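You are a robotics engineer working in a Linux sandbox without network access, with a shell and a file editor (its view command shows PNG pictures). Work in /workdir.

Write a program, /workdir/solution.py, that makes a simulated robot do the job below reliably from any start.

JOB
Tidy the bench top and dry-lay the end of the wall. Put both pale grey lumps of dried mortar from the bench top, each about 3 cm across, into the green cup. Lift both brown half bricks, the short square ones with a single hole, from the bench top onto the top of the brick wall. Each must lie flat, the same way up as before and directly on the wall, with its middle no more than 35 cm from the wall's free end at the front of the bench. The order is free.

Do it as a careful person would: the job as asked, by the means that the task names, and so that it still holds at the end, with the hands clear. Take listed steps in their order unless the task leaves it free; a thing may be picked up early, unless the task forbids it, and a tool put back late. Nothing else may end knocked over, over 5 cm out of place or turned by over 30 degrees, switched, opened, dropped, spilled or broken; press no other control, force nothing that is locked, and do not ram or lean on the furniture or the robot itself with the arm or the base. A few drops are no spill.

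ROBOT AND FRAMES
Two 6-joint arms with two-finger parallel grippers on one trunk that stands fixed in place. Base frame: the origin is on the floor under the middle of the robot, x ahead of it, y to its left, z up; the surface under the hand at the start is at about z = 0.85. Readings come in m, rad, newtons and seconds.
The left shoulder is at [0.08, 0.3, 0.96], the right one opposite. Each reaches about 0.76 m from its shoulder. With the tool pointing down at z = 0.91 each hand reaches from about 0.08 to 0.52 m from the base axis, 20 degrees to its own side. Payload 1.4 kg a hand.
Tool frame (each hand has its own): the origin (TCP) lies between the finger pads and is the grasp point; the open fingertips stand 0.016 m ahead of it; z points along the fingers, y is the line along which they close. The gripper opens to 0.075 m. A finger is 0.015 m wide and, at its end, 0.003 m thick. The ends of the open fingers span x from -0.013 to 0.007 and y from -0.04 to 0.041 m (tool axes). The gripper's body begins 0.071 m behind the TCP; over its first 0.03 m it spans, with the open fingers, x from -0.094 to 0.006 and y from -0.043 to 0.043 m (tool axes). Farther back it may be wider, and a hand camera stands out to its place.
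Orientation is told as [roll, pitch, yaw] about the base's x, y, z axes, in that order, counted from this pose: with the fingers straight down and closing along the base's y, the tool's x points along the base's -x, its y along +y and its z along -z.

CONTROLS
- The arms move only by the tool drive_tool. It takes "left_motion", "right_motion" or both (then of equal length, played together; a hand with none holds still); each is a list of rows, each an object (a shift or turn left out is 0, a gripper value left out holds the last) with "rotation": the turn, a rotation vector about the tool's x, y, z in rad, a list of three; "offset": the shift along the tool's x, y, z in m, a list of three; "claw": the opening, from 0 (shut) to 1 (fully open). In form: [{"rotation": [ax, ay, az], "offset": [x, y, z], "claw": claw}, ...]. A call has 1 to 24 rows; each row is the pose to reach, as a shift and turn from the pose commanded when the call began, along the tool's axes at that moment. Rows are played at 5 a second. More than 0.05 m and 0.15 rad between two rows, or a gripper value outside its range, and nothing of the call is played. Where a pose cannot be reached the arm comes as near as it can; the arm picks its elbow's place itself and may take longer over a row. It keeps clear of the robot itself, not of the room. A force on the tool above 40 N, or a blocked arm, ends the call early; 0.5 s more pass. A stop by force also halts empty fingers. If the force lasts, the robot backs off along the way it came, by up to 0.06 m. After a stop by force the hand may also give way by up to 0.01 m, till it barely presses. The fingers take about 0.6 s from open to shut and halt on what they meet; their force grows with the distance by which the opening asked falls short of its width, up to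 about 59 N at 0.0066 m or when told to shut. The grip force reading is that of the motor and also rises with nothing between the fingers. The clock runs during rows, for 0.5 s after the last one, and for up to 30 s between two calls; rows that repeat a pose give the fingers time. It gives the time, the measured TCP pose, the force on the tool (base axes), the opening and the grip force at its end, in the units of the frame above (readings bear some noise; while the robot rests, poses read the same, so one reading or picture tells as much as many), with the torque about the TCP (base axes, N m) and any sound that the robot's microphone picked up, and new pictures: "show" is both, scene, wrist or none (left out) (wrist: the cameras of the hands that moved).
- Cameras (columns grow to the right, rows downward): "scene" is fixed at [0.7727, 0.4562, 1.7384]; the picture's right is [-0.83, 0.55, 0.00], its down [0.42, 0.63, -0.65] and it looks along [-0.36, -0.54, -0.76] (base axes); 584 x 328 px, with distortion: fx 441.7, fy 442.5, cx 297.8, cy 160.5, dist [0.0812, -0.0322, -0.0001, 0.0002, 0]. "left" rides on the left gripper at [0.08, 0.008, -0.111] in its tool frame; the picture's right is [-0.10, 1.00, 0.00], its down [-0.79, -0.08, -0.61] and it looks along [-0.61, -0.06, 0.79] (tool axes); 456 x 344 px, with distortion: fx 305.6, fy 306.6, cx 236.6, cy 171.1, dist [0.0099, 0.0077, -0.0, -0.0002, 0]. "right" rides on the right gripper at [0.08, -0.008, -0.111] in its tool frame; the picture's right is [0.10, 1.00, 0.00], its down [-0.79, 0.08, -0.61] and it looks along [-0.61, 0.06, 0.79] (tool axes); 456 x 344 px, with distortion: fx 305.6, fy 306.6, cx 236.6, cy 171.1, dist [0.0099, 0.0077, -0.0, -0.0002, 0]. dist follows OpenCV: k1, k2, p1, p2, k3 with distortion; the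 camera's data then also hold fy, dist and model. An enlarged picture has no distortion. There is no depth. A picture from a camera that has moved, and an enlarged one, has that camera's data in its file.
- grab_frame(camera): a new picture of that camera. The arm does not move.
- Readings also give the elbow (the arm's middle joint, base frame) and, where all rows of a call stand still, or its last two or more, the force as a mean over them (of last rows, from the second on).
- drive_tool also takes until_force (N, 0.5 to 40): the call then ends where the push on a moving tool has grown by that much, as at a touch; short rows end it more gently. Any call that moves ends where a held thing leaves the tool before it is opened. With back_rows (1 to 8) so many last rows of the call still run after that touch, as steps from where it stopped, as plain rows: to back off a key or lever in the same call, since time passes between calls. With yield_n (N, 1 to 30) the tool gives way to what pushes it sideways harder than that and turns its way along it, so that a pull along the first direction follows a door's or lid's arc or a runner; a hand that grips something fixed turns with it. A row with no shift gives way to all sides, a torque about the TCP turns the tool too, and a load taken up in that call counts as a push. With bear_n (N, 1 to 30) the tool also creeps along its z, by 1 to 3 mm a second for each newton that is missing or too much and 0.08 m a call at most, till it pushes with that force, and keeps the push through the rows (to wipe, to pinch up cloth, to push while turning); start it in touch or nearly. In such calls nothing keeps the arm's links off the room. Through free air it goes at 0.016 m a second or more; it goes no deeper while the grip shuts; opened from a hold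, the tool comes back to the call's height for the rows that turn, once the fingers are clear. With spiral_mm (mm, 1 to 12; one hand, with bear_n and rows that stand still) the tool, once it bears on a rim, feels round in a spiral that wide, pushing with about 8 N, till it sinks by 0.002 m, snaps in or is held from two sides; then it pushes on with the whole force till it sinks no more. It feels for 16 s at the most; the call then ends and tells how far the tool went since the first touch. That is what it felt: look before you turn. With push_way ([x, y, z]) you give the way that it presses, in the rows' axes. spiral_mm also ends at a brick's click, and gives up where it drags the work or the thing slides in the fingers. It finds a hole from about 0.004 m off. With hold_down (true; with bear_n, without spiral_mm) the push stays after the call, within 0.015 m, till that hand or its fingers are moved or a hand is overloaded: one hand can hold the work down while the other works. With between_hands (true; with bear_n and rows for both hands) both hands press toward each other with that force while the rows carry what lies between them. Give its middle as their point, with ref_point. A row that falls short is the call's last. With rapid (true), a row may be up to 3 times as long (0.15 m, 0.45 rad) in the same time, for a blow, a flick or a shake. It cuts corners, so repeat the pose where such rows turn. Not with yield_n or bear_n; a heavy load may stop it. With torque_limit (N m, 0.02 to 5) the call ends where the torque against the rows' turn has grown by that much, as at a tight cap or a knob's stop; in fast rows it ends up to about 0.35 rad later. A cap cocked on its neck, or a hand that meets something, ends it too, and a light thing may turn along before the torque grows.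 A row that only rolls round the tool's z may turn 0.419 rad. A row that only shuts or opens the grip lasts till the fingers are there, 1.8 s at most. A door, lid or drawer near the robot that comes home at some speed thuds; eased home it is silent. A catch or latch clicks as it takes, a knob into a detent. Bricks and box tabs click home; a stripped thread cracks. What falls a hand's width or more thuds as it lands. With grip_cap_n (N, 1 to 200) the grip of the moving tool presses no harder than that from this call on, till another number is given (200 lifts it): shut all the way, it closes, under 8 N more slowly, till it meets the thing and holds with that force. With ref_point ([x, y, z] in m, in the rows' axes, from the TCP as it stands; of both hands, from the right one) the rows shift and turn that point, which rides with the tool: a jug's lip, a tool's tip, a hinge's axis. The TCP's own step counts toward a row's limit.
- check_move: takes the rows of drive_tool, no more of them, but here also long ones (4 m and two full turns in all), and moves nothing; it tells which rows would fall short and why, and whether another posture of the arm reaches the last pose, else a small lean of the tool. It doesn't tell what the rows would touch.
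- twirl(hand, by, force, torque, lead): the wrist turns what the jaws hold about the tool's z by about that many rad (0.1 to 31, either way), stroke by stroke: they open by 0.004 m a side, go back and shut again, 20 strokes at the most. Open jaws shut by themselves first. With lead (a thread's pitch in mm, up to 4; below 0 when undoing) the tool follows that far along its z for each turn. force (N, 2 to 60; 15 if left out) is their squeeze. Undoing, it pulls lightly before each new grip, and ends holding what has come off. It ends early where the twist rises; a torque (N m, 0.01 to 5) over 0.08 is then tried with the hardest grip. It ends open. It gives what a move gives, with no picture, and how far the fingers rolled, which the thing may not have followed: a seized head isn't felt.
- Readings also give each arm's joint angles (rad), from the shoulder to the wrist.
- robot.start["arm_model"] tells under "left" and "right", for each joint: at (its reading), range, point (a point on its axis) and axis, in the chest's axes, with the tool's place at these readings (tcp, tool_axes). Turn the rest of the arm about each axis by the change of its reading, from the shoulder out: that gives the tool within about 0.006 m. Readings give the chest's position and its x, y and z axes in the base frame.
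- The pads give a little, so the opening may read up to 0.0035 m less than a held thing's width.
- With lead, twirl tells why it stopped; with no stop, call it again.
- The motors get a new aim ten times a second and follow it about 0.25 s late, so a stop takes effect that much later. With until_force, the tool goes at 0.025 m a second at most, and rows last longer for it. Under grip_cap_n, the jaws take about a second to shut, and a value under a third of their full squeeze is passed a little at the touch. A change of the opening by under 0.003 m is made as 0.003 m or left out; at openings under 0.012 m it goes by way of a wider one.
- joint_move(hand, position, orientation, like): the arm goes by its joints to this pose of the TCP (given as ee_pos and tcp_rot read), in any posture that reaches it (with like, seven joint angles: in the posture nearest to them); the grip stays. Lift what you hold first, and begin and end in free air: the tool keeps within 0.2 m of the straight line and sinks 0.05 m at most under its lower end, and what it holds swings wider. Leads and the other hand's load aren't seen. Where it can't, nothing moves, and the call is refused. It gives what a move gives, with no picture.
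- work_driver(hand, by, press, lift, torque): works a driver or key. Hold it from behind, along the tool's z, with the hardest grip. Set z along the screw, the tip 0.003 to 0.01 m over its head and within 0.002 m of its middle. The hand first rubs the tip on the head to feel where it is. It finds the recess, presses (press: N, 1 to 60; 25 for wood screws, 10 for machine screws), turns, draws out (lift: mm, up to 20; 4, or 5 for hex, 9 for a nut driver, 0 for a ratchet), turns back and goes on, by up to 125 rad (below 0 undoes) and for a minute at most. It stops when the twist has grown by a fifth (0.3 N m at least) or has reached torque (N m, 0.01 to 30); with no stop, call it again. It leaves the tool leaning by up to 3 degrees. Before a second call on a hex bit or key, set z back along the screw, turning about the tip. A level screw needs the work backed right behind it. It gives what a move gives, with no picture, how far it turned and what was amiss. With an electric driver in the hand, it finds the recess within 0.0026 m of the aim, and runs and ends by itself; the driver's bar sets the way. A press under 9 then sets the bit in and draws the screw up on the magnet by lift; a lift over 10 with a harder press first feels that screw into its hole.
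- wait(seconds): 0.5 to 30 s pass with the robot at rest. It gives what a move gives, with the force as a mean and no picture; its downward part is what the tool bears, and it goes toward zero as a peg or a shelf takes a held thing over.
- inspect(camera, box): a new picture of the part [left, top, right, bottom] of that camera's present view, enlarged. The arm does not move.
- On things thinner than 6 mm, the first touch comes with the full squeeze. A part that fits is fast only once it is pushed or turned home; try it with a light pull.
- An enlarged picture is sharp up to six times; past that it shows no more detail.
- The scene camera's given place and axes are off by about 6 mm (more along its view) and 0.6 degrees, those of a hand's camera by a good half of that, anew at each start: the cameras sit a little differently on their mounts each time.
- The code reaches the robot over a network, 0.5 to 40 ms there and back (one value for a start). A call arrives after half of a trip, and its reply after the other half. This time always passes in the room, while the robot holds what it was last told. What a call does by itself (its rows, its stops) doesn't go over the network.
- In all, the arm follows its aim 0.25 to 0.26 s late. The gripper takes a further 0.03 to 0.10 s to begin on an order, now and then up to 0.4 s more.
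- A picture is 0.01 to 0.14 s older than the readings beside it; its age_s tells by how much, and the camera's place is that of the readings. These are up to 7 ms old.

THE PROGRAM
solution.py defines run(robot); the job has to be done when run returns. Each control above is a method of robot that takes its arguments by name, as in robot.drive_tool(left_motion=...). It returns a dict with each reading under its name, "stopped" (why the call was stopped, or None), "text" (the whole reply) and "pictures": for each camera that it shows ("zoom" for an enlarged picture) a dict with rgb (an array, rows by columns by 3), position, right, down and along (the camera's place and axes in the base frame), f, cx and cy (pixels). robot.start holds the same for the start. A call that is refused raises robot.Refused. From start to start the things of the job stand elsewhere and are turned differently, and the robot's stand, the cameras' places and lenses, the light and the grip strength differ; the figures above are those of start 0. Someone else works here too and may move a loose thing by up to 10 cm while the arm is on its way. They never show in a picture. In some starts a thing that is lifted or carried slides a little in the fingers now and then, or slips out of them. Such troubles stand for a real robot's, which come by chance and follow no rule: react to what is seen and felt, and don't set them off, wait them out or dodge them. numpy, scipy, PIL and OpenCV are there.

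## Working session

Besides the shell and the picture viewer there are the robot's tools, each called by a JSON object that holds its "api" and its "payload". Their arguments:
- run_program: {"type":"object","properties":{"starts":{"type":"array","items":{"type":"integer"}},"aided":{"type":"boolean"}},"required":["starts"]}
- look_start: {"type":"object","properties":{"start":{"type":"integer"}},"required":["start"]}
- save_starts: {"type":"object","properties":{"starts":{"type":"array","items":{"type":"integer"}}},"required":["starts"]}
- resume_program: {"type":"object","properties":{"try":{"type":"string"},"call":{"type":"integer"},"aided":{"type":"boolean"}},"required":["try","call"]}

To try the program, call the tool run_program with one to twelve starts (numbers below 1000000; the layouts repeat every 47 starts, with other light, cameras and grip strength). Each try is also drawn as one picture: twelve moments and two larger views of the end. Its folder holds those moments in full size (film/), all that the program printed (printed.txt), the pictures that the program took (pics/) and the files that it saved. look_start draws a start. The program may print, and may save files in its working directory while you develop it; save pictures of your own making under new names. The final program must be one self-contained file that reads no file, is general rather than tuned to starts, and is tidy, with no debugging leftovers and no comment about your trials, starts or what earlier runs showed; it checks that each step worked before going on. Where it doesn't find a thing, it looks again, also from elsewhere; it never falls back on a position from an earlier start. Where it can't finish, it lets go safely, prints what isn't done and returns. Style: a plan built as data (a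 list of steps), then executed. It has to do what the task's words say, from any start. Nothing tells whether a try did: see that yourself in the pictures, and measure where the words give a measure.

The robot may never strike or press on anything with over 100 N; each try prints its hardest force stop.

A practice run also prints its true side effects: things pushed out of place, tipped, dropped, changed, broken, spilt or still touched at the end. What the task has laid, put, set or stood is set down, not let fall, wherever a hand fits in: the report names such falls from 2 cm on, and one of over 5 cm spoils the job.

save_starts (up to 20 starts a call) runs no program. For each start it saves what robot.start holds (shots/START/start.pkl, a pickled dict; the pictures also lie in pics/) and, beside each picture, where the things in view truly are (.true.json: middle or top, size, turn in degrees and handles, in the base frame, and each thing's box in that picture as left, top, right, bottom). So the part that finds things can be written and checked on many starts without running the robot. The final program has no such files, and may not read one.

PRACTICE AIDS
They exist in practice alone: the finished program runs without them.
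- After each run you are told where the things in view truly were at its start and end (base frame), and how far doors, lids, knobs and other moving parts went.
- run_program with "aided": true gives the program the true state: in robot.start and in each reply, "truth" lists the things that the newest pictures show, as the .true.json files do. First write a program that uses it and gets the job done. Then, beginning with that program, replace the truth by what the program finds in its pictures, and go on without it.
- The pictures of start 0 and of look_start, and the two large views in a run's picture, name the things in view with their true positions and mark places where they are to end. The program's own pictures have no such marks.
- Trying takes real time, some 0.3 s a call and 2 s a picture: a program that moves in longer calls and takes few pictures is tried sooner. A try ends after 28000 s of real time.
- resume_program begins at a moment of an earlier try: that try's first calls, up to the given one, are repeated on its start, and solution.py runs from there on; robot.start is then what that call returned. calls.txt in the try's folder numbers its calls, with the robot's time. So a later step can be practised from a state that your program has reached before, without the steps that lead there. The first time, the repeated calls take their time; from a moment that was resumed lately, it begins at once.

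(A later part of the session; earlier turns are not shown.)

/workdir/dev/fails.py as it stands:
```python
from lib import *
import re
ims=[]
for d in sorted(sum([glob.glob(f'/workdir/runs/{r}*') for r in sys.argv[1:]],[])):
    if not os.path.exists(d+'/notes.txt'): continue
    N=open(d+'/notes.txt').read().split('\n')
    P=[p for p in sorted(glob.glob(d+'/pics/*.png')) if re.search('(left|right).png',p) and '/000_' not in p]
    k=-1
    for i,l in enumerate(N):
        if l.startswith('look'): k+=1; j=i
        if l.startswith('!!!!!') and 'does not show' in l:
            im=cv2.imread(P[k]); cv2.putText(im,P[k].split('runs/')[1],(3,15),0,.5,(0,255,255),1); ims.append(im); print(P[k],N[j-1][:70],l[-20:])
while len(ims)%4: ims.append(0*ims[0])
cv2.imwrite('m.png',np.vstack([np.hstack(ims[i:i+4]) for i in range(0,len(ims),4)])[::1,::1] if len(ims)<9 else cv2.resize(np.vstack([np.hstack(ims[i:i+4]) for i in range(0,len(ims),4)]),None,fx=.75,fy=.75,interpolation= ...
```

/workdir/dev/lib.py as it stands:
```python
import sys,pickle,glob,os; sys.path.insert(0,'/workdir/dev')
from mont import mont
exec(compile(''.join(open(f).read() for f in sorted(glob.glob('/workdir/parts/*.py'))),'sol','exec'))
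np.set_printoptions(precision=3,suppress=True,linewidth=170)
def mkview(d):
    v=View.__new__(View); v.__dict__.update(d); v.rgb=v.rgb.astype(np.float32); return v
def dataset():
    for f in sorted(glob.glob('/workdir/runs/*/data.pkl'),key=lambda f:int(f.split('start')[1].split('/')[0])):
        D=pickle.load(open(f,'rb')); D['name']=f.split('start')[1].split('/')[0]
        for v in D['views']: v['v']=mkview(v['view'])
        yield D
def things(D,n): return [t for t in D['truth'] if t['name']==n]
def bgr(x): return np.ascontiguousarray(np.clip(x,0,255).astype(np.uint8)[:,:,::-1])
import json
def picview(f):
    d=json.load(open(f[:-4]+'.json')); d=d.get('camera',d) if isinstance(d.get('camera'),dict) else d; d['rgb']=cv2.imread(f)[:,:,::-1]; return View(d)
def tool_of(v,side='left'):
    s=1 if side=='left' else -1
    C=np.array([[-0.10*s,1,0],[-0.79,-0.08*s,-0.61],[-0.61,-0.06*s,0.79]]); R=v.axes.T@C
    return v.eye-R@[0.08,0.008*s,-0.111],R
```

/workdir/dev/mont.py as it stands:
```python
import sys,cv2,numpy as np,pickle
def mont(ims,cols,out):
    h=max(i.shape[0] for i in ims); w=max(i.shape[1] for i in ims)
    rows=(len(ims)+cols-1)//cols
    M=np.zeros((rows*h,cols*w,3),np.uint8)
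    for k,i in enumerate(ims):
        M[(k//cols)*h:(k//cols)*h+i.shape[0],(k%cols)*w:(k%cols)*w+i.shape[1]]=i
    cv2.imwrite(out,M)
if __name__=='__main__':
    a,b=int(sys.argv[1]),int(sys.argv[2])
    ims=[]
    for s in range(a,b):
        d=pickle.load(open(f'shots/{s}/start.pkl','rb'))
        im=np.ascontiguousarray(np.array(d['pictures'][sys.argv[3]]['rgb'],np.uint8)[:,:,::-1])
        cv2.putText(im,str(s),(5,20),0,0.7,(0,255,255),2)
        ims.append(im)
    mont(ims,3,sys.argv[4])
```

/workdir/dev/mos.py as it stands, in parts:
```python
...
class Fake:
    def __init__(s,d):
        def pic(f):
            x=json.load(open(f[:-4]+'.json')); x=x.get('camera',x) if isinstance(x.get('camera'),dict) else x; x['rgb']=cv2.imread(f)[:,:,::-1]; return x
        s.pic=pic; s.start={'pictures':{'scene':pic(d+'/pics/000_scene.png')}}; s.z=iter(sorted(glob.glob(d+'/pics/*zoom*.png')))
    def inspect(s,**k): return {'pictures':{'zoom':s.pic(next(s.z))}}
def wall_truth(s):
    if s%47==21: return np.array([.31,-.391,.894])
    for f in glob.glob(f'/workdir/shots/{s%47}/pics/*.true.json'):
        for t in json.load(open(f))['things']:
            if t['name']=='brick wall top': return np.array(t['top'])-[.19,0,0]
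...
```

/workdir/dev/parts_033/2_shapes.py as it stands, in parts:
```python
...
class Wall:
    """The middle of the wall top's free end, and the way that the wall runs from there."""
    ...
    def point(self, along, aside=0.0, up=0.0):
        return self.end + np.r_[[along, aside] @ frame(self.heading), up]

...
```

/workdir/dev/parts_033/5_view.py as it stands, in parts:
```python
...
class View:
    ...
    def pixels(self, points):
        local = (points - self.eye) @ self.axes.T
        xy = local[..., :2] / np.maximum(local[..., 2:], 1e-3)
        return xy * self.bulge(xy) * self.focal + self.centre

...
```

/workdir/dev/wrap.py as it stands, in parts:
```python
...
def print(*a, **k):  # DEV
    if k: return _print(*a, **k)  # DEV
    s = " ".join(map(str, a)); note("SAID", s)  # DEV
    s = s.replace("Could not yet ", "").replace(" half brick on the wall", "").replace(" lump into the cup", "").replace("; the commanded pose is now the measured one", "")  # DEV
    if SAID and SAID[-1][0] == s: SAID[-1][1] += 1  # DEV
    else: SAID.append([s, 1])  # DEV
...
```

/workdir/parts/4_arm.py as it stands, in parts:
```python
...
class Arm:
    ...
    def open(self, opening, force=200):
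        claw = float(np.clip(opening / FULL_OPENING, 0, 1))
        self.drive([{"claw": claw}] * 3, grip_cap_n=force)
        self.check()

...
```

{"api": "run_program", "payload": {"starts": [115,147,153,154,155,156,157,158,159,160,161,162]}}

```text
start 115: the program ran to its end; ended at 275 s after 196 calls; force stops 0; side effects: none; picture: runs/038_start115/film.png
truly, at the start (base frame, m): mortar dropping middle [0.383, 0.043, 0.86], turned -65.0 degrees; mixing cup middle [0.474, 0.247, 0.893], turned -74.0 degrees; mortar dropping middle [0.432, 0.095, 0.858], turned 148.0 degrees; half brick middle [0.526, -0.195, 0.878], turned -56.0 degrees; brick wall top top [0.5, -0.391, 0.894], turned -90.0 degrees; half brick middle [0.513, -0.046, 0.878], turned 99.0 degrees; mortared block middle [0.665, 0.301, 0.887], turned -88.0 degrees; concrete block middle [0.665, 0.046, 0.878], turned -87.0 degrees; face brick middle [0.665, 0.556, 0.878], turned -94.0 degrees
truly, at the end (base frame, m): mortar dropping middle [0.497, 0.259, 0.868], turned -99.0 degrees; mixing cup middle [0.474, 0.247, 0.893], turned -74.0 degrees; mortar dropping middle [0.468, 0.251, 0.862], turned 155.0 degrees; half brick middle [0.501, -0.402, 0.922], turned -91.0 degrees; half brick middle [0.383, -0.398, 0.922], turned 90.0 degrees
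lay the other: it is no longer where it was mapped
The job is done.

start 147: the program ran to its end; ended at 325 s after 230 calls; force stops 0; side effects: none; picture: runs/038_start147/film.png
truly, at the start (base frame, m): mortar dropping middle [0.388, 0.053, 0.86], turned -36.0 degrees; mixing cup middle [0.437, 0.265, 0.893], turned 113.0 degrees; mortar dropping middle [0.439, 0.074, 0.858], turned -111.0 degrees; half brick middle [0.604, -0.245, 0.878], turned 131.0 degrees; brick wall top top [0.55, -0.441, 0.894], turned -90.0 degrees; half brick middle [0.411, -0.086, 0.878], turned 52.0 degrees; mortared block middle [0.608, 0.285, 0.887], turned -88.0 degrees; face brick middle [0.608, 0.54, 0.878], turned -94.0 degrees; concrete block middle [0.608, 0.03, 0.878], turned -87.0 degrees; brick trowel middle [0.819, 0.066, 0.883], turned -22.0 degrees
truly, at the end (base frame, m): mortar dropping middle [0.435, 0.267, 0.864], turned -37.0 degrees; mixing cup middle [0.437, 0.265, 0.893], turned 113.0 degrees; mortar dropping middle [0.44, 0.261, 0.879], turned -23.0 degrees; half brick middle [0.418, -0.436, 0.922], turned 87.0 degrees; half brick middle [0.539, -0.435, 0.922], turned -3.0 degrees
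put the other: the fingers closed to 18 mm, which is no proper hold
The job is done.

start 153: the program ran to its end; ended at 1938 s after 1233 calls; force stops 0; side effects: none; picture: runs/038_start153/film.png
truly, at the start (base frame, m): mortar dropping middle [0.434, -0.104, 0.86], turned -129.0 degrees; mixing cup middle [0.414, 0.105, 0.893], turned -177.0 degrees; mortar dropping middle [0.553, 0.006, 0.858], turned 2.0 degrees; half brick middle [0.525, -0.239, 0.878], turned 107.0 degrees; brick wall top top [0.55, -0.441, 0.894], turned -90.0 degrees; half brick middle [0.575, -0.091, 0.878], turned 106.0 degrees; mortared block middle [0.715, 0.246, 0.887], turned -88.0 degrees; face brick middle [0.715, 0.501, 0.878], turned -94.0 degrees; concrete block middle [0.715, -0.009, 0.878], turned -87.0 degrees
truly, at the end (base frame, m): mixing cup middle [0.414, 0.105, 0.893], turned -176.0 degrees; half brick middle [0.525, -0.239, 0.878], turned 107.0 degrees; brick wall top top [0.55, -0.441, 0.894], turned -90.0 degrees; half brick middle [0.523, -0.094, 0.878], turned 104.0 degrees
lay one: it is no longer where it was mapped x2
lay one: the hand's camera does not show the half brick x2
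lay one: there is no room or reach for the hand
lay one: the hand's camera does not show the half brick
lay one: it is no longer where it was mapped
lay the other: the hand's camera does not show the half brick
lay the other: there is no room or reach for the hand
lay the other: the hand's camera does not show the half brick x2
lay the other: no view shows any bricks that could be tried
put one: it is no longer where it was mapped
put the other: the fingers do not come down beside the lump x2
put the other: the hand came to rest above the bench
put the other: the fingertips did not meet the bench
put the other: no view shows any lumps that could be tried
lay one: no view shows any bricks that could be tried
lay the other: no view shows any bricks that could be tried
lay one: it is no longer where it was mapped x2
lay one: the hand's camera does not show the half brick x2
lay one: there is no room or reach for the hand x2
lay one: the hand's camera does not show the half brick
lay the other: the hand's camera does not show the half brick
lay the other: no view shows any bricks that could be tried
put the other: stopped in row 3 (left hand): the held thing left the tool
lay one: no view shows any bricks that could be tried
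lay the other: no view shows any bricks that could be tried
Not done: lay one; lay the other

start 154: the program ran to its end; ended at 308 s after 226 calls; force stops 0; side effects: none; picture: runs/038_start154/film.png
truly, at the start (base frame, m): mortar dropping middle [0.515, -0.053, 0.86], turned 156.0 degrees; mixing cup middle [0.563, 0.242, 0.893], turned 36.0 degrees; mortar dropping middle [0.59, 0.078, 0.858], turned 47.0 degrees; half brick middle [0.598, -0.189, 0.878], turned -158.0 degrees; brick wall top top [0.65, -0.391, 0.894], turned -90.0 degrees; half brick middle [0.6, -0.03, 0.878], turned -90.0 degrees; mortared block middle [0.715, 0.335, 0.887], turned -88.0 degrees; concrete block middle [0.715, 0.08, 0.878], turned -87.0 degrees; face brick middle [0.715, 0.59, 0.878], turned -94.0 degrees
truly, at the end (base frame, m): mortar dropping middle [0.564, 0.24, 0.864], turned 154.0 degrees; mixing cup middle [0.562, 0.243, 0.893], turned 38.0 degrees; half brick middle [0.64, -0.391, 0.922], turned -177.0 degrees; half brick middle [0.518, -0.394, 0.922], turned -86.0 degrees
The job is done.

start 155: the program ran to its end; ended at 292 s after 223 calls; force stops 0; side effects: none; picture: runs/038_start155/film.png
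truly, at the start (base frame, m): mortar dropping middle [0.379, 0.116, 0.86], turned -99.0 degrees; mixing cup middle [0.555, 0.288, 0.893], turned 79.0 degrees; mortar dropping middle [0.456, 0.028, 0.858], turned -141.0 degrees; half brick middle [0.466, -0.231, 0.878], turned -173.0 degrees; brick wall top top [0.5, -0.441, 0.894], turned -90.0 degrees; half brick middle [0.521, -0.083, 0.878], turned -7.0 degrees; mortared block middle [0.709, 0.285, 0.887], turned -88.0 degrees; face brick middle [0.709, 0.54, 0.878], turned -94.0 degrees; concrete block middle [0.709, 0.03, 0.878], turned -87.0 degrees
truly, at the end (base frame, m): mortar dropping middle [0.574, 0.285, 0.864], turned -37.0 degrees; mixing cup middle [0.558, 0.286, 0.893], turned 79.0 degrees; mortar dropping middle [0.555, 0.274, 0.863], turned 126.0 degrees; half brick middle [0.477, -0.449, 0.922], turned -178.0 degrees; half brick middle [0.362, -0.447, 0.922], turned 1.0 degrees
truly, parts that move: agitator switch turns from -40 (shut) to 40 (open) degrees: -40 at the start, -40 to -40 on the way, -40 at the end; emergency stop slides from 0 (shut) to 8 (open) mm: 0 at the start, 0 to 0 on the way, 0 at the end
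lay the other: the hand's camera does not show the half brick
The job is done.

start 156: the program ran to its end; ended at 280 s after 204 calls; force stops 0; side effects: none; picture: runs/038_start156/film.png
truly, at the start (base frame, m): mortar dropping middle [0.445, 0.097, 0.86], turned -145.0 degrees; mixing cup middle [0.61, 0.204, 0.893], turned 54.0 degrees; mortar dropping middle [0.596, 0.032, 0.858], turned 75.0 degrees; half brick middle [0.528, -0.251, 0.878], turned 93.0 degrees; brick wall top top [0.55, -0.441, 0.894], turned -90.0 degrees; half brick middle [0.6, -0.111, 0.878], turned -108.0 degrees; mortared block middle [0.781, 0.285, 0.887], turned -88.0 degrees
truly, at the end (base frame, m): mortar dropping middle [0.632, 0.202, 0.864], turned -51.0 degrees; mixing cup middle [0.61, 0.204, 0.893], turned 54.0 degrees; mortar dropping middle [0.6, 0.198, 0.862], turned 76.0 degrees; half brick middle [0.533, -0.437, 0.922], turned 89.0 degrees; half brick middle [0.409, -0.437, 0.922], turned -90.0 degrees
The job is done.

start 157: the program ran to its end; ended at 286 s after 203 calls; force stops 0; side effects: none; picture: runs/038_start157/film.png
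truly, at the start (base frame, m): mortar dropping middle [0.366, -0.07, 0.86], turned -169.0 degrees; mixing cup middle [0.38, 0.142, 0.893], turned -99.0 degrees; mortar dropping middle [0.507, 0.128, 0.858], turned -131.0 degrees; half brick middle [0.378, -0.178, 0.878], turned 148.0 degrees; brick wall top top [0.5, -0.441, 0.894], turned -90.0 degrees; half brick middle [0.455, -0.044, 0.878], turned -88.0 degrees; mortared block middle [0.607, 0.285, 0.887], turned -88.0 degrees; face brick middle [0.607, 0.54, 0.878], turned -94.0 degrees; concrete block middle [0.607, 0.03, 0.878], turned -87.0 degrees
truly, at the end (base frame, m): mortar dropping middle [0.378, 0.144, 0.864], turned 152.0 degrees; mixing cup middle [0.382, 0.142, 0.893], turned -102.0 degrees; mortar dropping middle [0.366, 0.167, 0.865], turned -172.0 degrees; half brick middle [0.493, -0.448, 0.922], turned 89.0 degrees; half brick middle [0.373, -0.446, 0.922], turned -91.0 degrees
lay one: the hand's camera does not show the half brick
The job is done.

start 158: the program ran to its end; ended at 546 s after 381 calls; force stops 0; side effects: none; picture: runs/038_start158/film.png
truly, at the start (base frame, m): mortar dropping middle [0.526, 0.033, 0.86], turned -118.0 degrees; mixing cup middle [0.514, 0.256, 0.893], turned 2.0 degrees; mortar dropping middle [0.438, -0.017, 0.858], turned -120.0 degrees; half brick middle [0.586, -0.257, 0.878], turned 159.0 degrees; brick wall top top [0.6, -0.441, 0.894], turned -90.0 degrees; half brick middle [0.651, -0.131, 0.878], turned 93.0 degrees; mortared block middle [0.656, 0.285, 0.887], turned -88.0 degrees; face brick middle [0.656, 0.54, 0.878], turned -94.0 degrees; concrete block middle [0.656, 0.03, 0.878], turned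 -87.0 degrees
truly, at the end (base frame, m): mixing cup middle [0.514, 0.256, 0.893], turned 2.0 degrees; half brick middle [0.575, -0.435, 0.922], turned -176.0 degrees; brick wall top top [0.6, -0.441, 0.894], turned -90.0 degrees; half brick middle [0.452, -0.436, 0.922], turned 94.0 degrees
lay one: stopped in row 7 (right hand): the held thing left the tool
lay one: it lies awkwardly, and is left until the lumps are out of its way
lay the other: it lies awkwardly, and is left until the lumps are out of its way
put one: the fingers closed to 16 mm, which is no proper hold
put the other: stopped in row 24 (left hand): the held thing left the tool
put the other: neither hand reaches into the cup
lay one: there is no room or reach for the hand
put the other: it is no longer where it was mapped
The job is done.

start 159: the program ran to its end; ended at 307 s after 224 calls; force stops 0; side effects: none; picture: runs/038_start159/film.png
truly, at the start (base frame, m): mortar dropping middle [0.445, 0.082, 0.86], turned 36.0 degrees; mixing cup middle [0.454, 0.263, 0.893], turned -117.0 degrees; mortar dropping middle [0.523, 0.03, 0.858], turned -17.0 degrees; half brick middle [0.451, -0.242, 0.878], turned 74.0 degrees; brick wall top top [0.5, -0.441, 0.894], turned -90.0 degrees; half brick middle [0.468, -0.075, 0.878], turned -95.0 degrees; mortared block middle [0.699, 0.285, 0.887], turned -88.0 degrees
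truly, at the end (base frame, m): mortar dropping middle [0.452, 0.271, 0.864], turned 17.0 degrees; mixing cup middle [0.455, 0.267, 0.893], turned -112.0 degrees; mortar dropping middle [0.449, 0.241, 0.86], turned -6.0 degrees; half brick middle [0.374, -0.442, 0.922], turned 1.0 degrees; half brick middle [0.493, -0.441, 0.922], turned -88.0 degrees
lay one: stopped in row 6 (right hand): the held thing left the tool
The job is done.

start 160: the program ran to its end; ended at 276 s after 195 calls; force stops 0; side effects: none; picture: runs/038_start160/film.png
truly, at the start (base frame, m): mortar dropping middle [0.449, -0.006, 0.86], turned 86.0 degrees; mixing cup middle [0.511, 0.281, 0.893], turned 102.0 degrees; mortar dropping middle [0.492, 0.14, 0.858], turned -88.0 degrees; half brick middle [0.505, -0.197, 0.878], turned -74.0 degrees; brick wall top top [0.5, -0.391, 0.894], turned -90.0 degrees; half brick middle [0.553, -0.037, 0.878], turned 27.0 degrees; mortared block middle [0.718, 0.335, 0.887], turned -88.0 degrees; concrete block middle [0.718, 0.08, 0.878], turned -87.0 degrees
truly, at the end (base frame, m): mortar dropping middle [0.517, 0.278, 0.864], turned 177.0 degrees; mixing cup middle [0.511, 0.281, 0.893], turned 102.0 degrees; mortar dropping middle [0.509, 0.283, 0.878], turned -22.0 degrees; half brick middle [0.366, -0.391, 0.922], turned -90.0 degrees; half brick middle [0.484, -0.39, 0.922], turned -1.0 degrees
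lay one: it is no longer where it was mapped
The job is done.

start 161: the program ran to its end; ended at 282 s after 205 calls; force stops 0; side effects: none; picture: runs/038_start161/film.png
truly, at the start (base frame, m): mortar dropping middle [0.451, -0.015, 0.86], turned 89.0 degrees; mixing cup middle [0.416, 0.175, 0.893], turned 98.0 degrees; mortar dropping middle [0.586, 0.096, 0.858], turned -41.0 degrees; half brick middle [0.572, -0.202, 0.878], turned -141.0 degrees; brick wall top top [0.55, -0.391, 0.894], turned -90.0 degrees; half brick middle [0.582, -0.058, 0.878], turned -111.0 degrees; mortared block middle [0.715, 0.293, 0.887], turned -88.0 degrees; face brick middle [0.715, 0.548, 0.878], turned -94.0 degrees; concrete block middle [0.715, 0.038, 0.878], turned -87.0 degrees
truly, at the end (base frame, m): mortar dropping middle [0.489, 0.235, 0.864], turned 138.0 degrees; mixing cup middle [0.49, 0.236, 0.893], turned 102.0 degrees; mortar dropping middle [0.486, 0.24, 0.879], turned -27.0 degrees; half brick middle [0.548, -0.387, 0.922], turned 179.0 degrees; half brick middle [0.429, -0.385, 0.922], turned -180.0 degrees
The job is done.

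start 162: the program ran to its end; ended at 340 s after 247 calls; force stops 0; side effects: none; picture: runs/038_start162/film.png
truly, at the start (base frame, m): mortar dropping middle [0.383, 0.043, 0.86], turned -65.0 degrees; mixing cup middle [0.474, 0.247, 0.893], turned -74.0 degrees; mortar dropping middle [0.432, 0.095, 0.858], turned 148.0 degrees; half brick middle [0.526, -0.195, 0.878], turned -56.0 degrees; brick wall top top [0.5, -0.391, 0.894], turned -90.0 degrees; half brick middle [0.513, -0.046, 0.878], turned 99.0 degrees; mortared block middle [0.665, 0.301, 0.887], turned -88.0 degrees; concrete block middle [0.665, 0.046, 0.878], turned -87.0 degrees; face brick middle [0.665, 0.556, 0.878], turned -94.0 degrees
truly, at the end (base frame, m): mortar dropping middle [0.469, 0.254, 0.864], turned 8.0 degrees; mixing cup middle [0.474, 0.247, 0.893], turned -74.0 degrees; mortar dropping middle [0.466, 0.234, 0.865], turned 166.0 degrees; half brick middle [0.387, -0.398, 0.922], turned -90.0 degrees; half brick middle [0.499, -0.4, 0.922], turned 89.0 degrees
lay one: the hand's camera does not show the half brick
lay one: it is no longer where it was mapped
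lay one: the hand's camera does not show the half brick
lay the other: the hand's camera does not show the half brick
The job is done.
```

```bash
cd /workdir && grep "wall fit\|survey\|spotted\|!!!\|=====\|mount" runs/038_start153/notes.txt | cut -c1-150 | uniq | head -70; cd dev; python3 fails.py 038
```

```text
===== gauge the wall's end
wall fit [ 0.398  -0.4447  0.894  -0.0061 -0.0001] -0.8835 19
mount [ 0.0033 -0.0012 -0.0004] 0.017
wall fit [ 0.4304 -0.4561  0.9025 -0.0349 -0.0534] -0.695 46
mount [ 0.0033 -0.0012 -0.0004] 0.017
wall fit [ 0.4737 -0.4538  0.911  -0.0619 -0.0067] -0.8542 39
===== lay one half brick on the wall
survey {'bricks': [[0.633, -0.111, 0.907], [0.586, -0.254, 0.907]], 'lumps': [[0.611, -0.018, 0.859], [0.5, -0.126, 0.859]], 'cups': [[0.481, 0.076, 0
mount [ 0.0033  0.0004 -0.0004] 0.0968
spotted [ 0.5191 -0.2464  0.9172] 0.2618 mapped [ 0.5861 -0.2544  0.907 ]
!!!!! it is no longer where it was mapped
===== lay one half brick on the wall
survey {'bricks': [[0.633, -0.111, 0.907], [0.586, -0.254, 0.907]], 'lumps': [[0.611, -0.018, 0.859], [0.5, -0.126, 0.859]], 'cups': [[0.481, 0.076, 0
mount [ 0.0033  0.0004 -0.0004] 0.0968
spotted [ 0.5689 -0.0959  0.9184] 0.2443 mapped [ 0.6333 -0.1112  0.907 ]
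!!!!! it is no longer where it was mapped
===== lay one half brick on the wall
survey {'bricks': [[0.633, -0.111, 0.907], [0.586, -0.254, 0.907]], 'lumps': [[0.611, -0.018, 0.859], [0.5, -0.126, 0.859]], 'cups': [[0.481, 0.076, 0
mount [ 0.0033  0.     -0.0004] 0.224
!!!!! the hand's camera does not show the half brick
===== lay one half brick on the wall
survey {'bricks': [[0.633, -0.111, 0.907], [0.586, -0.254, 0.907]], 'lumps': [[0.611, -0.018, 0.859], [0.5, -0.126, 0.859]], 'cups': [[0.481, 0.076, 0
mount [ 0.0033  0.     -0.0004] 0.3406
!!!!! the hand's camera does not show the half brick
===== lay one half brick on the wall
survey {'bricks': [[0.633, -0.111, 0.907], [0.586, -0.254, 0.907]], 'lumps': [[0.611, -0.018, 0.859], [0.5, -0.126, 0.859]], 'cups': [[0.481, 0.076, 0
mount [ 0.0033  0.     -0.0004] 0.3406
survey {'bricks': [[0.633, -0.111, 0.907], [0.586, -0.254, 0.907]], 'lumps': [[0.611, -0.018, 0.859], [0.5, -0.126, 0.859]], 'cups': [[0.481, 0.076, 0
mount [0.0022 0.0012 0.0036] 0.4625
survey {'bricks': [[0.633, -0.111, 0.907], [0.586, -0.254, 0.907]], 'lumps': [[0.611, -0.018, 0.859], [0.5, -0.126, 0.859]], 'cups': [[0.481, 0.076, 0
mount [ 0.0033  0.     -0.0004] 0.3406
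survey {'bricks': [[0.633, -0.111, 0.907], [0.586, -0.254, 0.907]], 'lumps': [[0.611, -0.018, 0.859], [0.5, -0.126, 0.859]], 'cups': [[0.481, 0.076, 0
mount [0.0022 0.0012 0.0036] 1.0563
survey {'bricks': [[0.633, -0.111, 0.907], [0.586, -0.254, 0.907]], 'lumps': [[0.611, -0.018, 0.859], [0.5, -0.126, 0.859]], 'cups': [[0.481, 0.076, 0
mount [ 0.0033  0.     -0.0004] 0.3406
survey {'bricks': [[0.633, -0.111, 0.907], [0.586, -0.254, 0.907]], 'lumps': [[0.611, -0.018, 0.859], [0.5, -0.126, 0.859]], 'cups': [[0.481, 0.076, 0
mount [0.0035 0.0016 0.002 ] 1.4451
survey {'bricks': [[0.633, -0.111, 0.907], [0.586, -0.254, 0.907]], 'lumps': [[0.611, -0.018, 0.859], [0.5, -0.126, 0.859]], 'cups': [[0.481, 0.076, 0
mount [ 0.0033  0.     -0.0004] 0.3406
spotted [ 0.5199 -0.2489  0.9152] 0.2793 mapped [ 0.5861 -0.2544  0.907 ]
!!!!! there is no room or reach for the hand
===== lay one half brick on the wall
survey {'bricks': [[0.633, -0.111, 0.907], [0.586, -0.254, 0.907]], 'lumps': [[0.611, -0.018, 0.859], [0.5, -0.126, 0.859]], 'cups': [[0.481, 0.076, 0
mount [ 0.0033  0.     -0.0004] 0.3406
survey {'bricks': [[0.633, -0.111, 0.907], [0.586, -0.254, 0.907]], 'lumps': [[0.611, -0.018, 0.859], [0.5, -0.126, 0.859]], 'cups': [[0.481, 0.076, 0
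mount [0.0035 0.0016 0.002 ] 1.9136
survey {'bricks': [[0.633, -0.111, 0.907], [0.586, -0.254, 0.907]], 'lumps': [[0.611, -0.018, 0.859], [0.5, -0.126, 0.859]], 'cups': [[0.481, 0.076, 0
mount [0.0007 0.0068 0.0027] 0.3767
survey {'bricks': [[0.633, -0.111, 0.907], [0.586, -0.254, 0.907]], 'lumps': [[0.611, -0.018, 0.859], [0.5, -0.126, 0.859]], 'cups': [[0.481, 0.076, 0
mount [0.0035 0.0016 0.002 ] 2.507
survey {'bricks': [[0.633, -0.111, 0.907], [0.586, -0.254, 0.907]], 'lumps': [[0.611, -0.018, 0.859], [0.5, -0.126, 0.859]], 'cups': [[0.481, 0.076, 0
mount [0.0007 0.0068 0.0027] 0.4863
survey {'bricks': [[0.633, -0.111, 0.907], [0.586, -0.254, 0.907]], 'lumps': [[0.611, -0.018, 0.859], [0.5, -0.126, 0.859]], 'cups': [[0.481, 0.076, 0
mount [0.0035 0.0016 0.002 ] 2.9507
survey {'bricks': [[0.633, -0.111, 0.907], [0.586, -0.254, 0.907]], 'lumps': [[0.611, -0.018, 0.859], [0.5, -0.126, 0.859]], 'cups': [[0.481, 0.076, 0
mount [-0.0003  0.006   0.0045] 0.5422
spotted [ 0.5728 -0.0921  0.9128] 0.2443 mapped [ 0.6333 -0.1112  0.907 ]
mount [-0.0003  0.006   0.0045] 0.5422
!!!!! the hand's camera does not show the half brick
===== lay one half brick on the wall
survey {'bricks': [[0.582, -0.116, 0.907], [0.586, -0.254, 0.907]], 'lumps': [[0.611, -0.018, 0.859]], 'cups': [[0.481, 0.076, 0.935]], 'blocks': [[0.
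mount [-0.0003  0.006   0.0045] 0.5701
spotted [ 0.5182 -0.0925  0.9147] 0.2269 mapped [ 0.5822 -0.1158  0.907 ]
!!!!! it is no longer where it was mapped
===== lay the other half brick on the wall
survey {'bricks': [[0.582, -0.116, 0.907], [0.586, -0.254, 0.907]], 'lumps': [[0.611, -0.018, 0.859]], 'cups': [[0.481, 0.076, 0.935]], 'blocks': [[0.
mount [-0.0003  0.006   0.0045] 0.6453
!!!!! the hand's camera does not show the half brick
===== lay the other half brick on the wall
survey {'bricks': [[0.586, -0.254, 0.907], [0.582, -0.116, 0.907]], 'lumps': [[0.611, -0.018, 0.859]], 'cups': [[0.481, 0.076, 0.935]], 'blocks': [[0.
/workdir/runs/038_start153/pics/047_right.png     right 16 goal [ 0.5475 -0.244   1.     -0.2636  0.45  ] miss [-1.   show the half brick
/workdir/runs/038_start153/pics/058_right.png     right 18 goal [ 0.5634 -0.1089  1.     -0.0318  0.65  ] miss [-0.   show the half brick
/workdir/runs/038_start153/pics/1056_right.png     right 2 goal [ 0.5524 -0.0662  0.9536  0.2443  0.7   ] miss [ 0. -  show the half brick
/workdir/runs/038_start153/pics/1067_right.png     right 17 goal [ 0.5322 -0.1153  1.     -0.011   0.5   ] miss [-1.   show the half brick
/workdir/runs/038_start153/pics/1161_left.png     right 16 goal [ 0.5562 -0.257   1.      0.0864  0.45  ] miss [0. 1  show the half brick
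/workdir/runs/038_start153/pics/1210_left.png     right 17 goal [ 0.5445 -0.1291  1.      0.339   0.5   ] miss [ -0.  show the half brick
/workdir/runs/038_start153/pics/561_left.png     right 16 goal [ 0.5475 -0.244   1.     -0.2636  0.45  ] miss [-0.   show the half brick
/workdir/runs/038_start153/pics/571_right.png     right 17 goal [ 0.5343 -0.1146  1.     -0.0112  0.5   ] miss [-0.   show the half brick
/workdir/runs/038_start153/pics/708_left.png     right 16 goal [ 0.5562 -0.257   1.      0.0864  0.45  ] miss [-0.   show the half brick
/workdir/runs/038_start153/pics/768_left.png     right 17 goal [ 0.5466 -0.1285  1.      0.3388  0.5   ] miss [-2.   show the half brick
/workdir/runs/038_start155/pics/079_right.png     right 2 goal [ 0.5167 -0.0405  0.9575 -0.1571  0.55  ] miss [-0. -  show the half brick
/workdir/runs/038_start157/pics/027_right.png     right 13 goal [ 0.3489 -0.1696  0.9505  1.0123  0.4   ] miss [-1.   show the half brick
/workdir/runs/038_start162/pics/028_right.png     right 2 goal [ 0.5086 -0.1718  0.9595  0.6283  0.4   ] miss [-0.    show the half brick
/workdir/runs/038_start162/pics/055_right.png     right 2 goal [ 0.6124 -0.156   0.984   0.6981  0.75  ] miss [0. 2.  show the half brick
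/workdir/runs/038_start162/pics/112_right.png     right 16 goal [ 0.5409 -0.2141  1.      0.1768  0.4   ] miss [ 1.   show the half brick
```

View /workdir/dev/m.png

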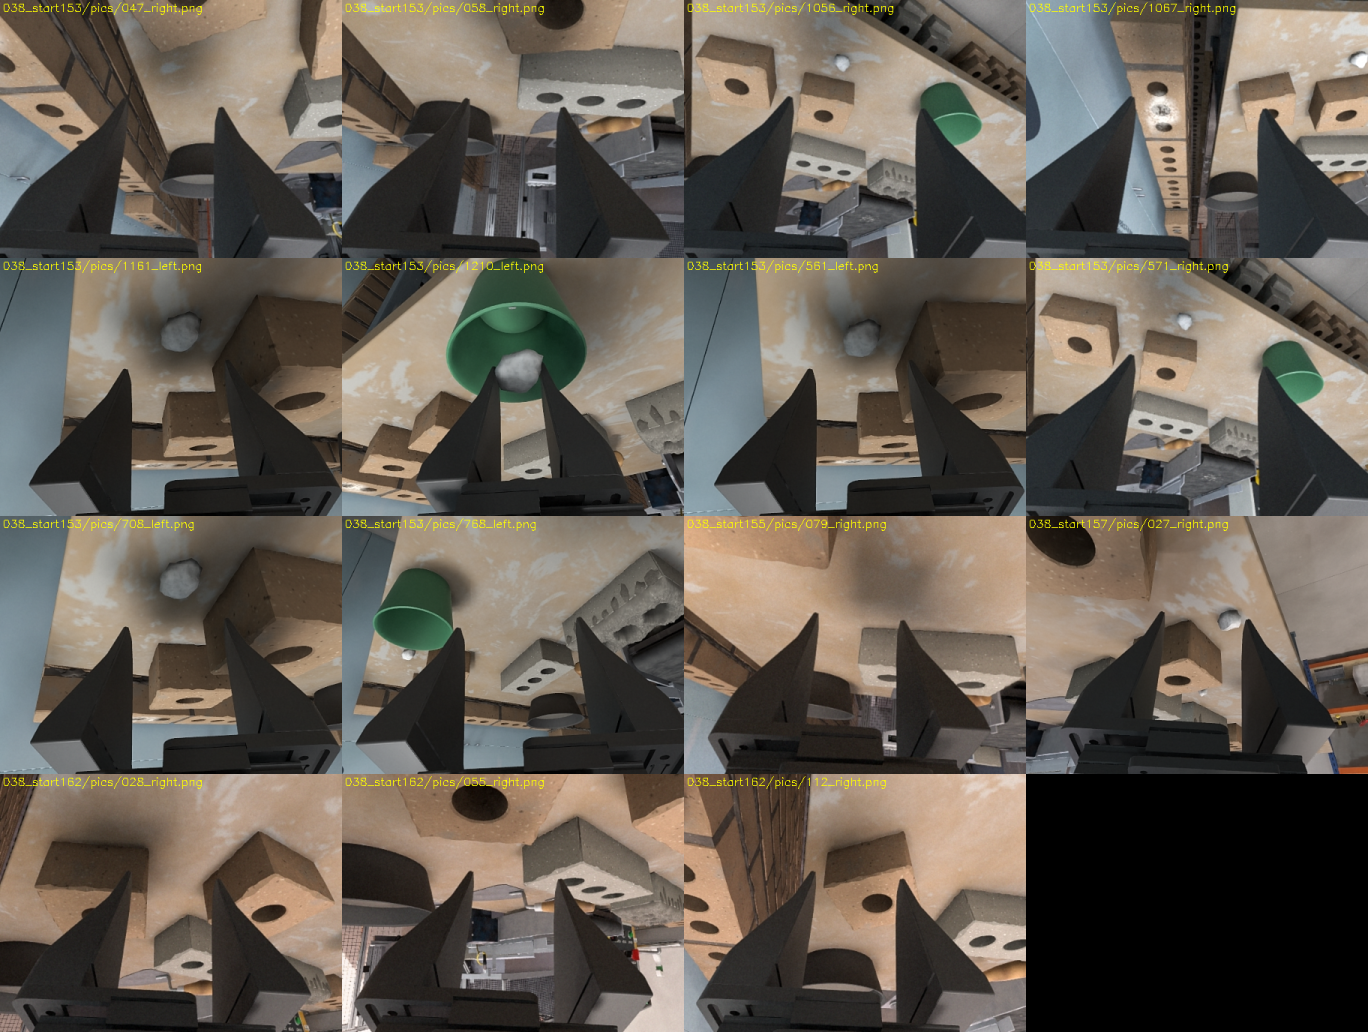

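```bash
cd /workdir/dev && sed -i "s/sorted(glob.glob(d+'\/pics\/\*.png'))/sorted(glob.glob(d+'\/pics\/*.png'),key=lambda p:int(p.split('\/')[-1].split('_')[0]))/" fails.py; sed -i "s/sorted(glob.glob(d+'\/pics\/\*zoom\*.png'))/sorted(glob.glob(d+'\/pics\/*zoom*.png'),key=lambda p:int(p.split('\/')[-1].split('_')[0]))/" mos.py; python3 mos.py; cat > w153.py <<'E'
from mos import *
s=int(sys.argv[2]); d=f'/workdir/runs/{sys.argv[1]}_start{s}'
v=mkview(pickle.load(open(f'mos/{s}.pkl','rb'))); t=wall_truth(s); print(t)
fits=[np.array(l.split('[')[1].split(']')[0].split(),float) for l in open(d+'/notes.txt') if l.startswith('wall fit')]
P=sorted(glob.glob(d+'/pics/0*_right.png'))[1:3]
ims=[]
for v,f in zip([v]+[picview(p) for p in P],fits):
    im=bgr(v.rgb)
    for e,h,c in ((t,0,(0,255,0)),(f[:3],f[3],(0,0,255))):
        w=Wall(e,h); q=v.pixels(np.array([w.point(.28,.046),w.point(0,.046),w.point(0,-.046),w.point(.28,-.046)]))
        cv2.polylines(im,[q.round().astype(np.int32)],False,c,1)
    ims.append(im)
cv2.imwrite('m0.png',ims[0]); cv2.imwrite('m1.png',np.hstack(ims[1:]))
E
python3 w153.py 038 153
```

```text
111
[ 0.36  -0.441  0.894]
```

View /workdir/dev/m0.png

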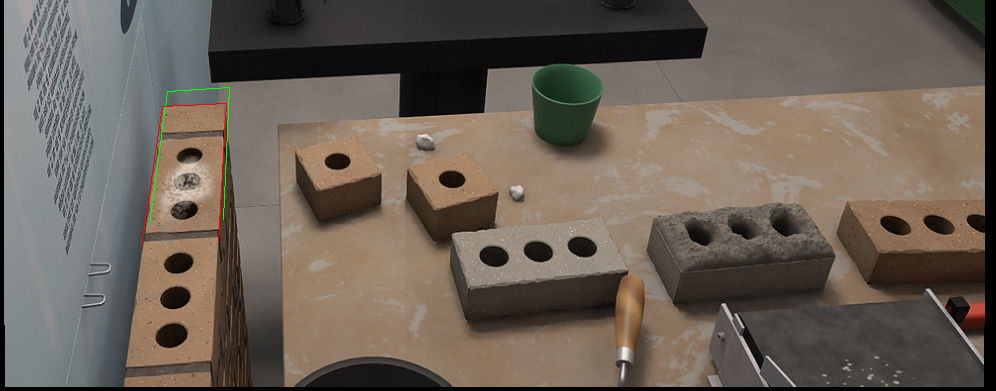

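View /workdir/dev/m1.png

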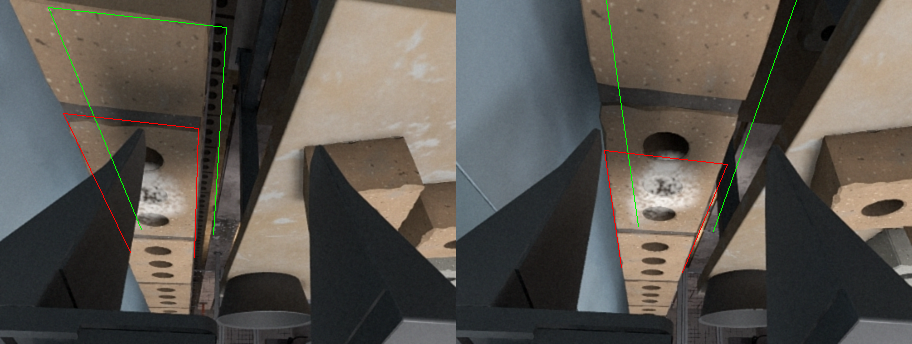

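```bash
cd /workdir/dev && python3 - <<'E'
from lib import *
ims=[]
for d in sorted(glob.glob('/workdir/runs/03[68]_*')):
    p=sorted(glob.glob(d+'/pics/0*_right.png'))[1]
    im=cv2.resize(cv2.imread(p),None,fx=.55,fy=.55,interpolation=cv2.INTER_AREA); cv2.putText(im,d[-3:],(3,180),0,.5,(0,255,255),1); ims.append(im)
mont(ims,6,'m.png')
E
cat exp_wall.py
```

```text
def _run(robot):
    job=Job(robot); job.gauge_wall()
    T=[t for t in robot.grab_frame(camera='scene')['truth'] if 'wall' in t['name']]
    print([n[9:-12] for n in NOTES if n.startswith('wall fit')][1:])
    job.survey('lumps','cups'); cup=job.seen['cups'][0]; arm=job.arms['right']
    lump=min(job.seen['lumps'],key=lambda l:l.place[1])
    try:
        job.take_lump(arm,lump); job.seen['lumps'].remove(lump); job.pass_lump_on(arm,cup)
    except Setback as e: print(e)
    job.let_go_safely()
    for s in PLAN[3:5]: carry_out(job,s)
```

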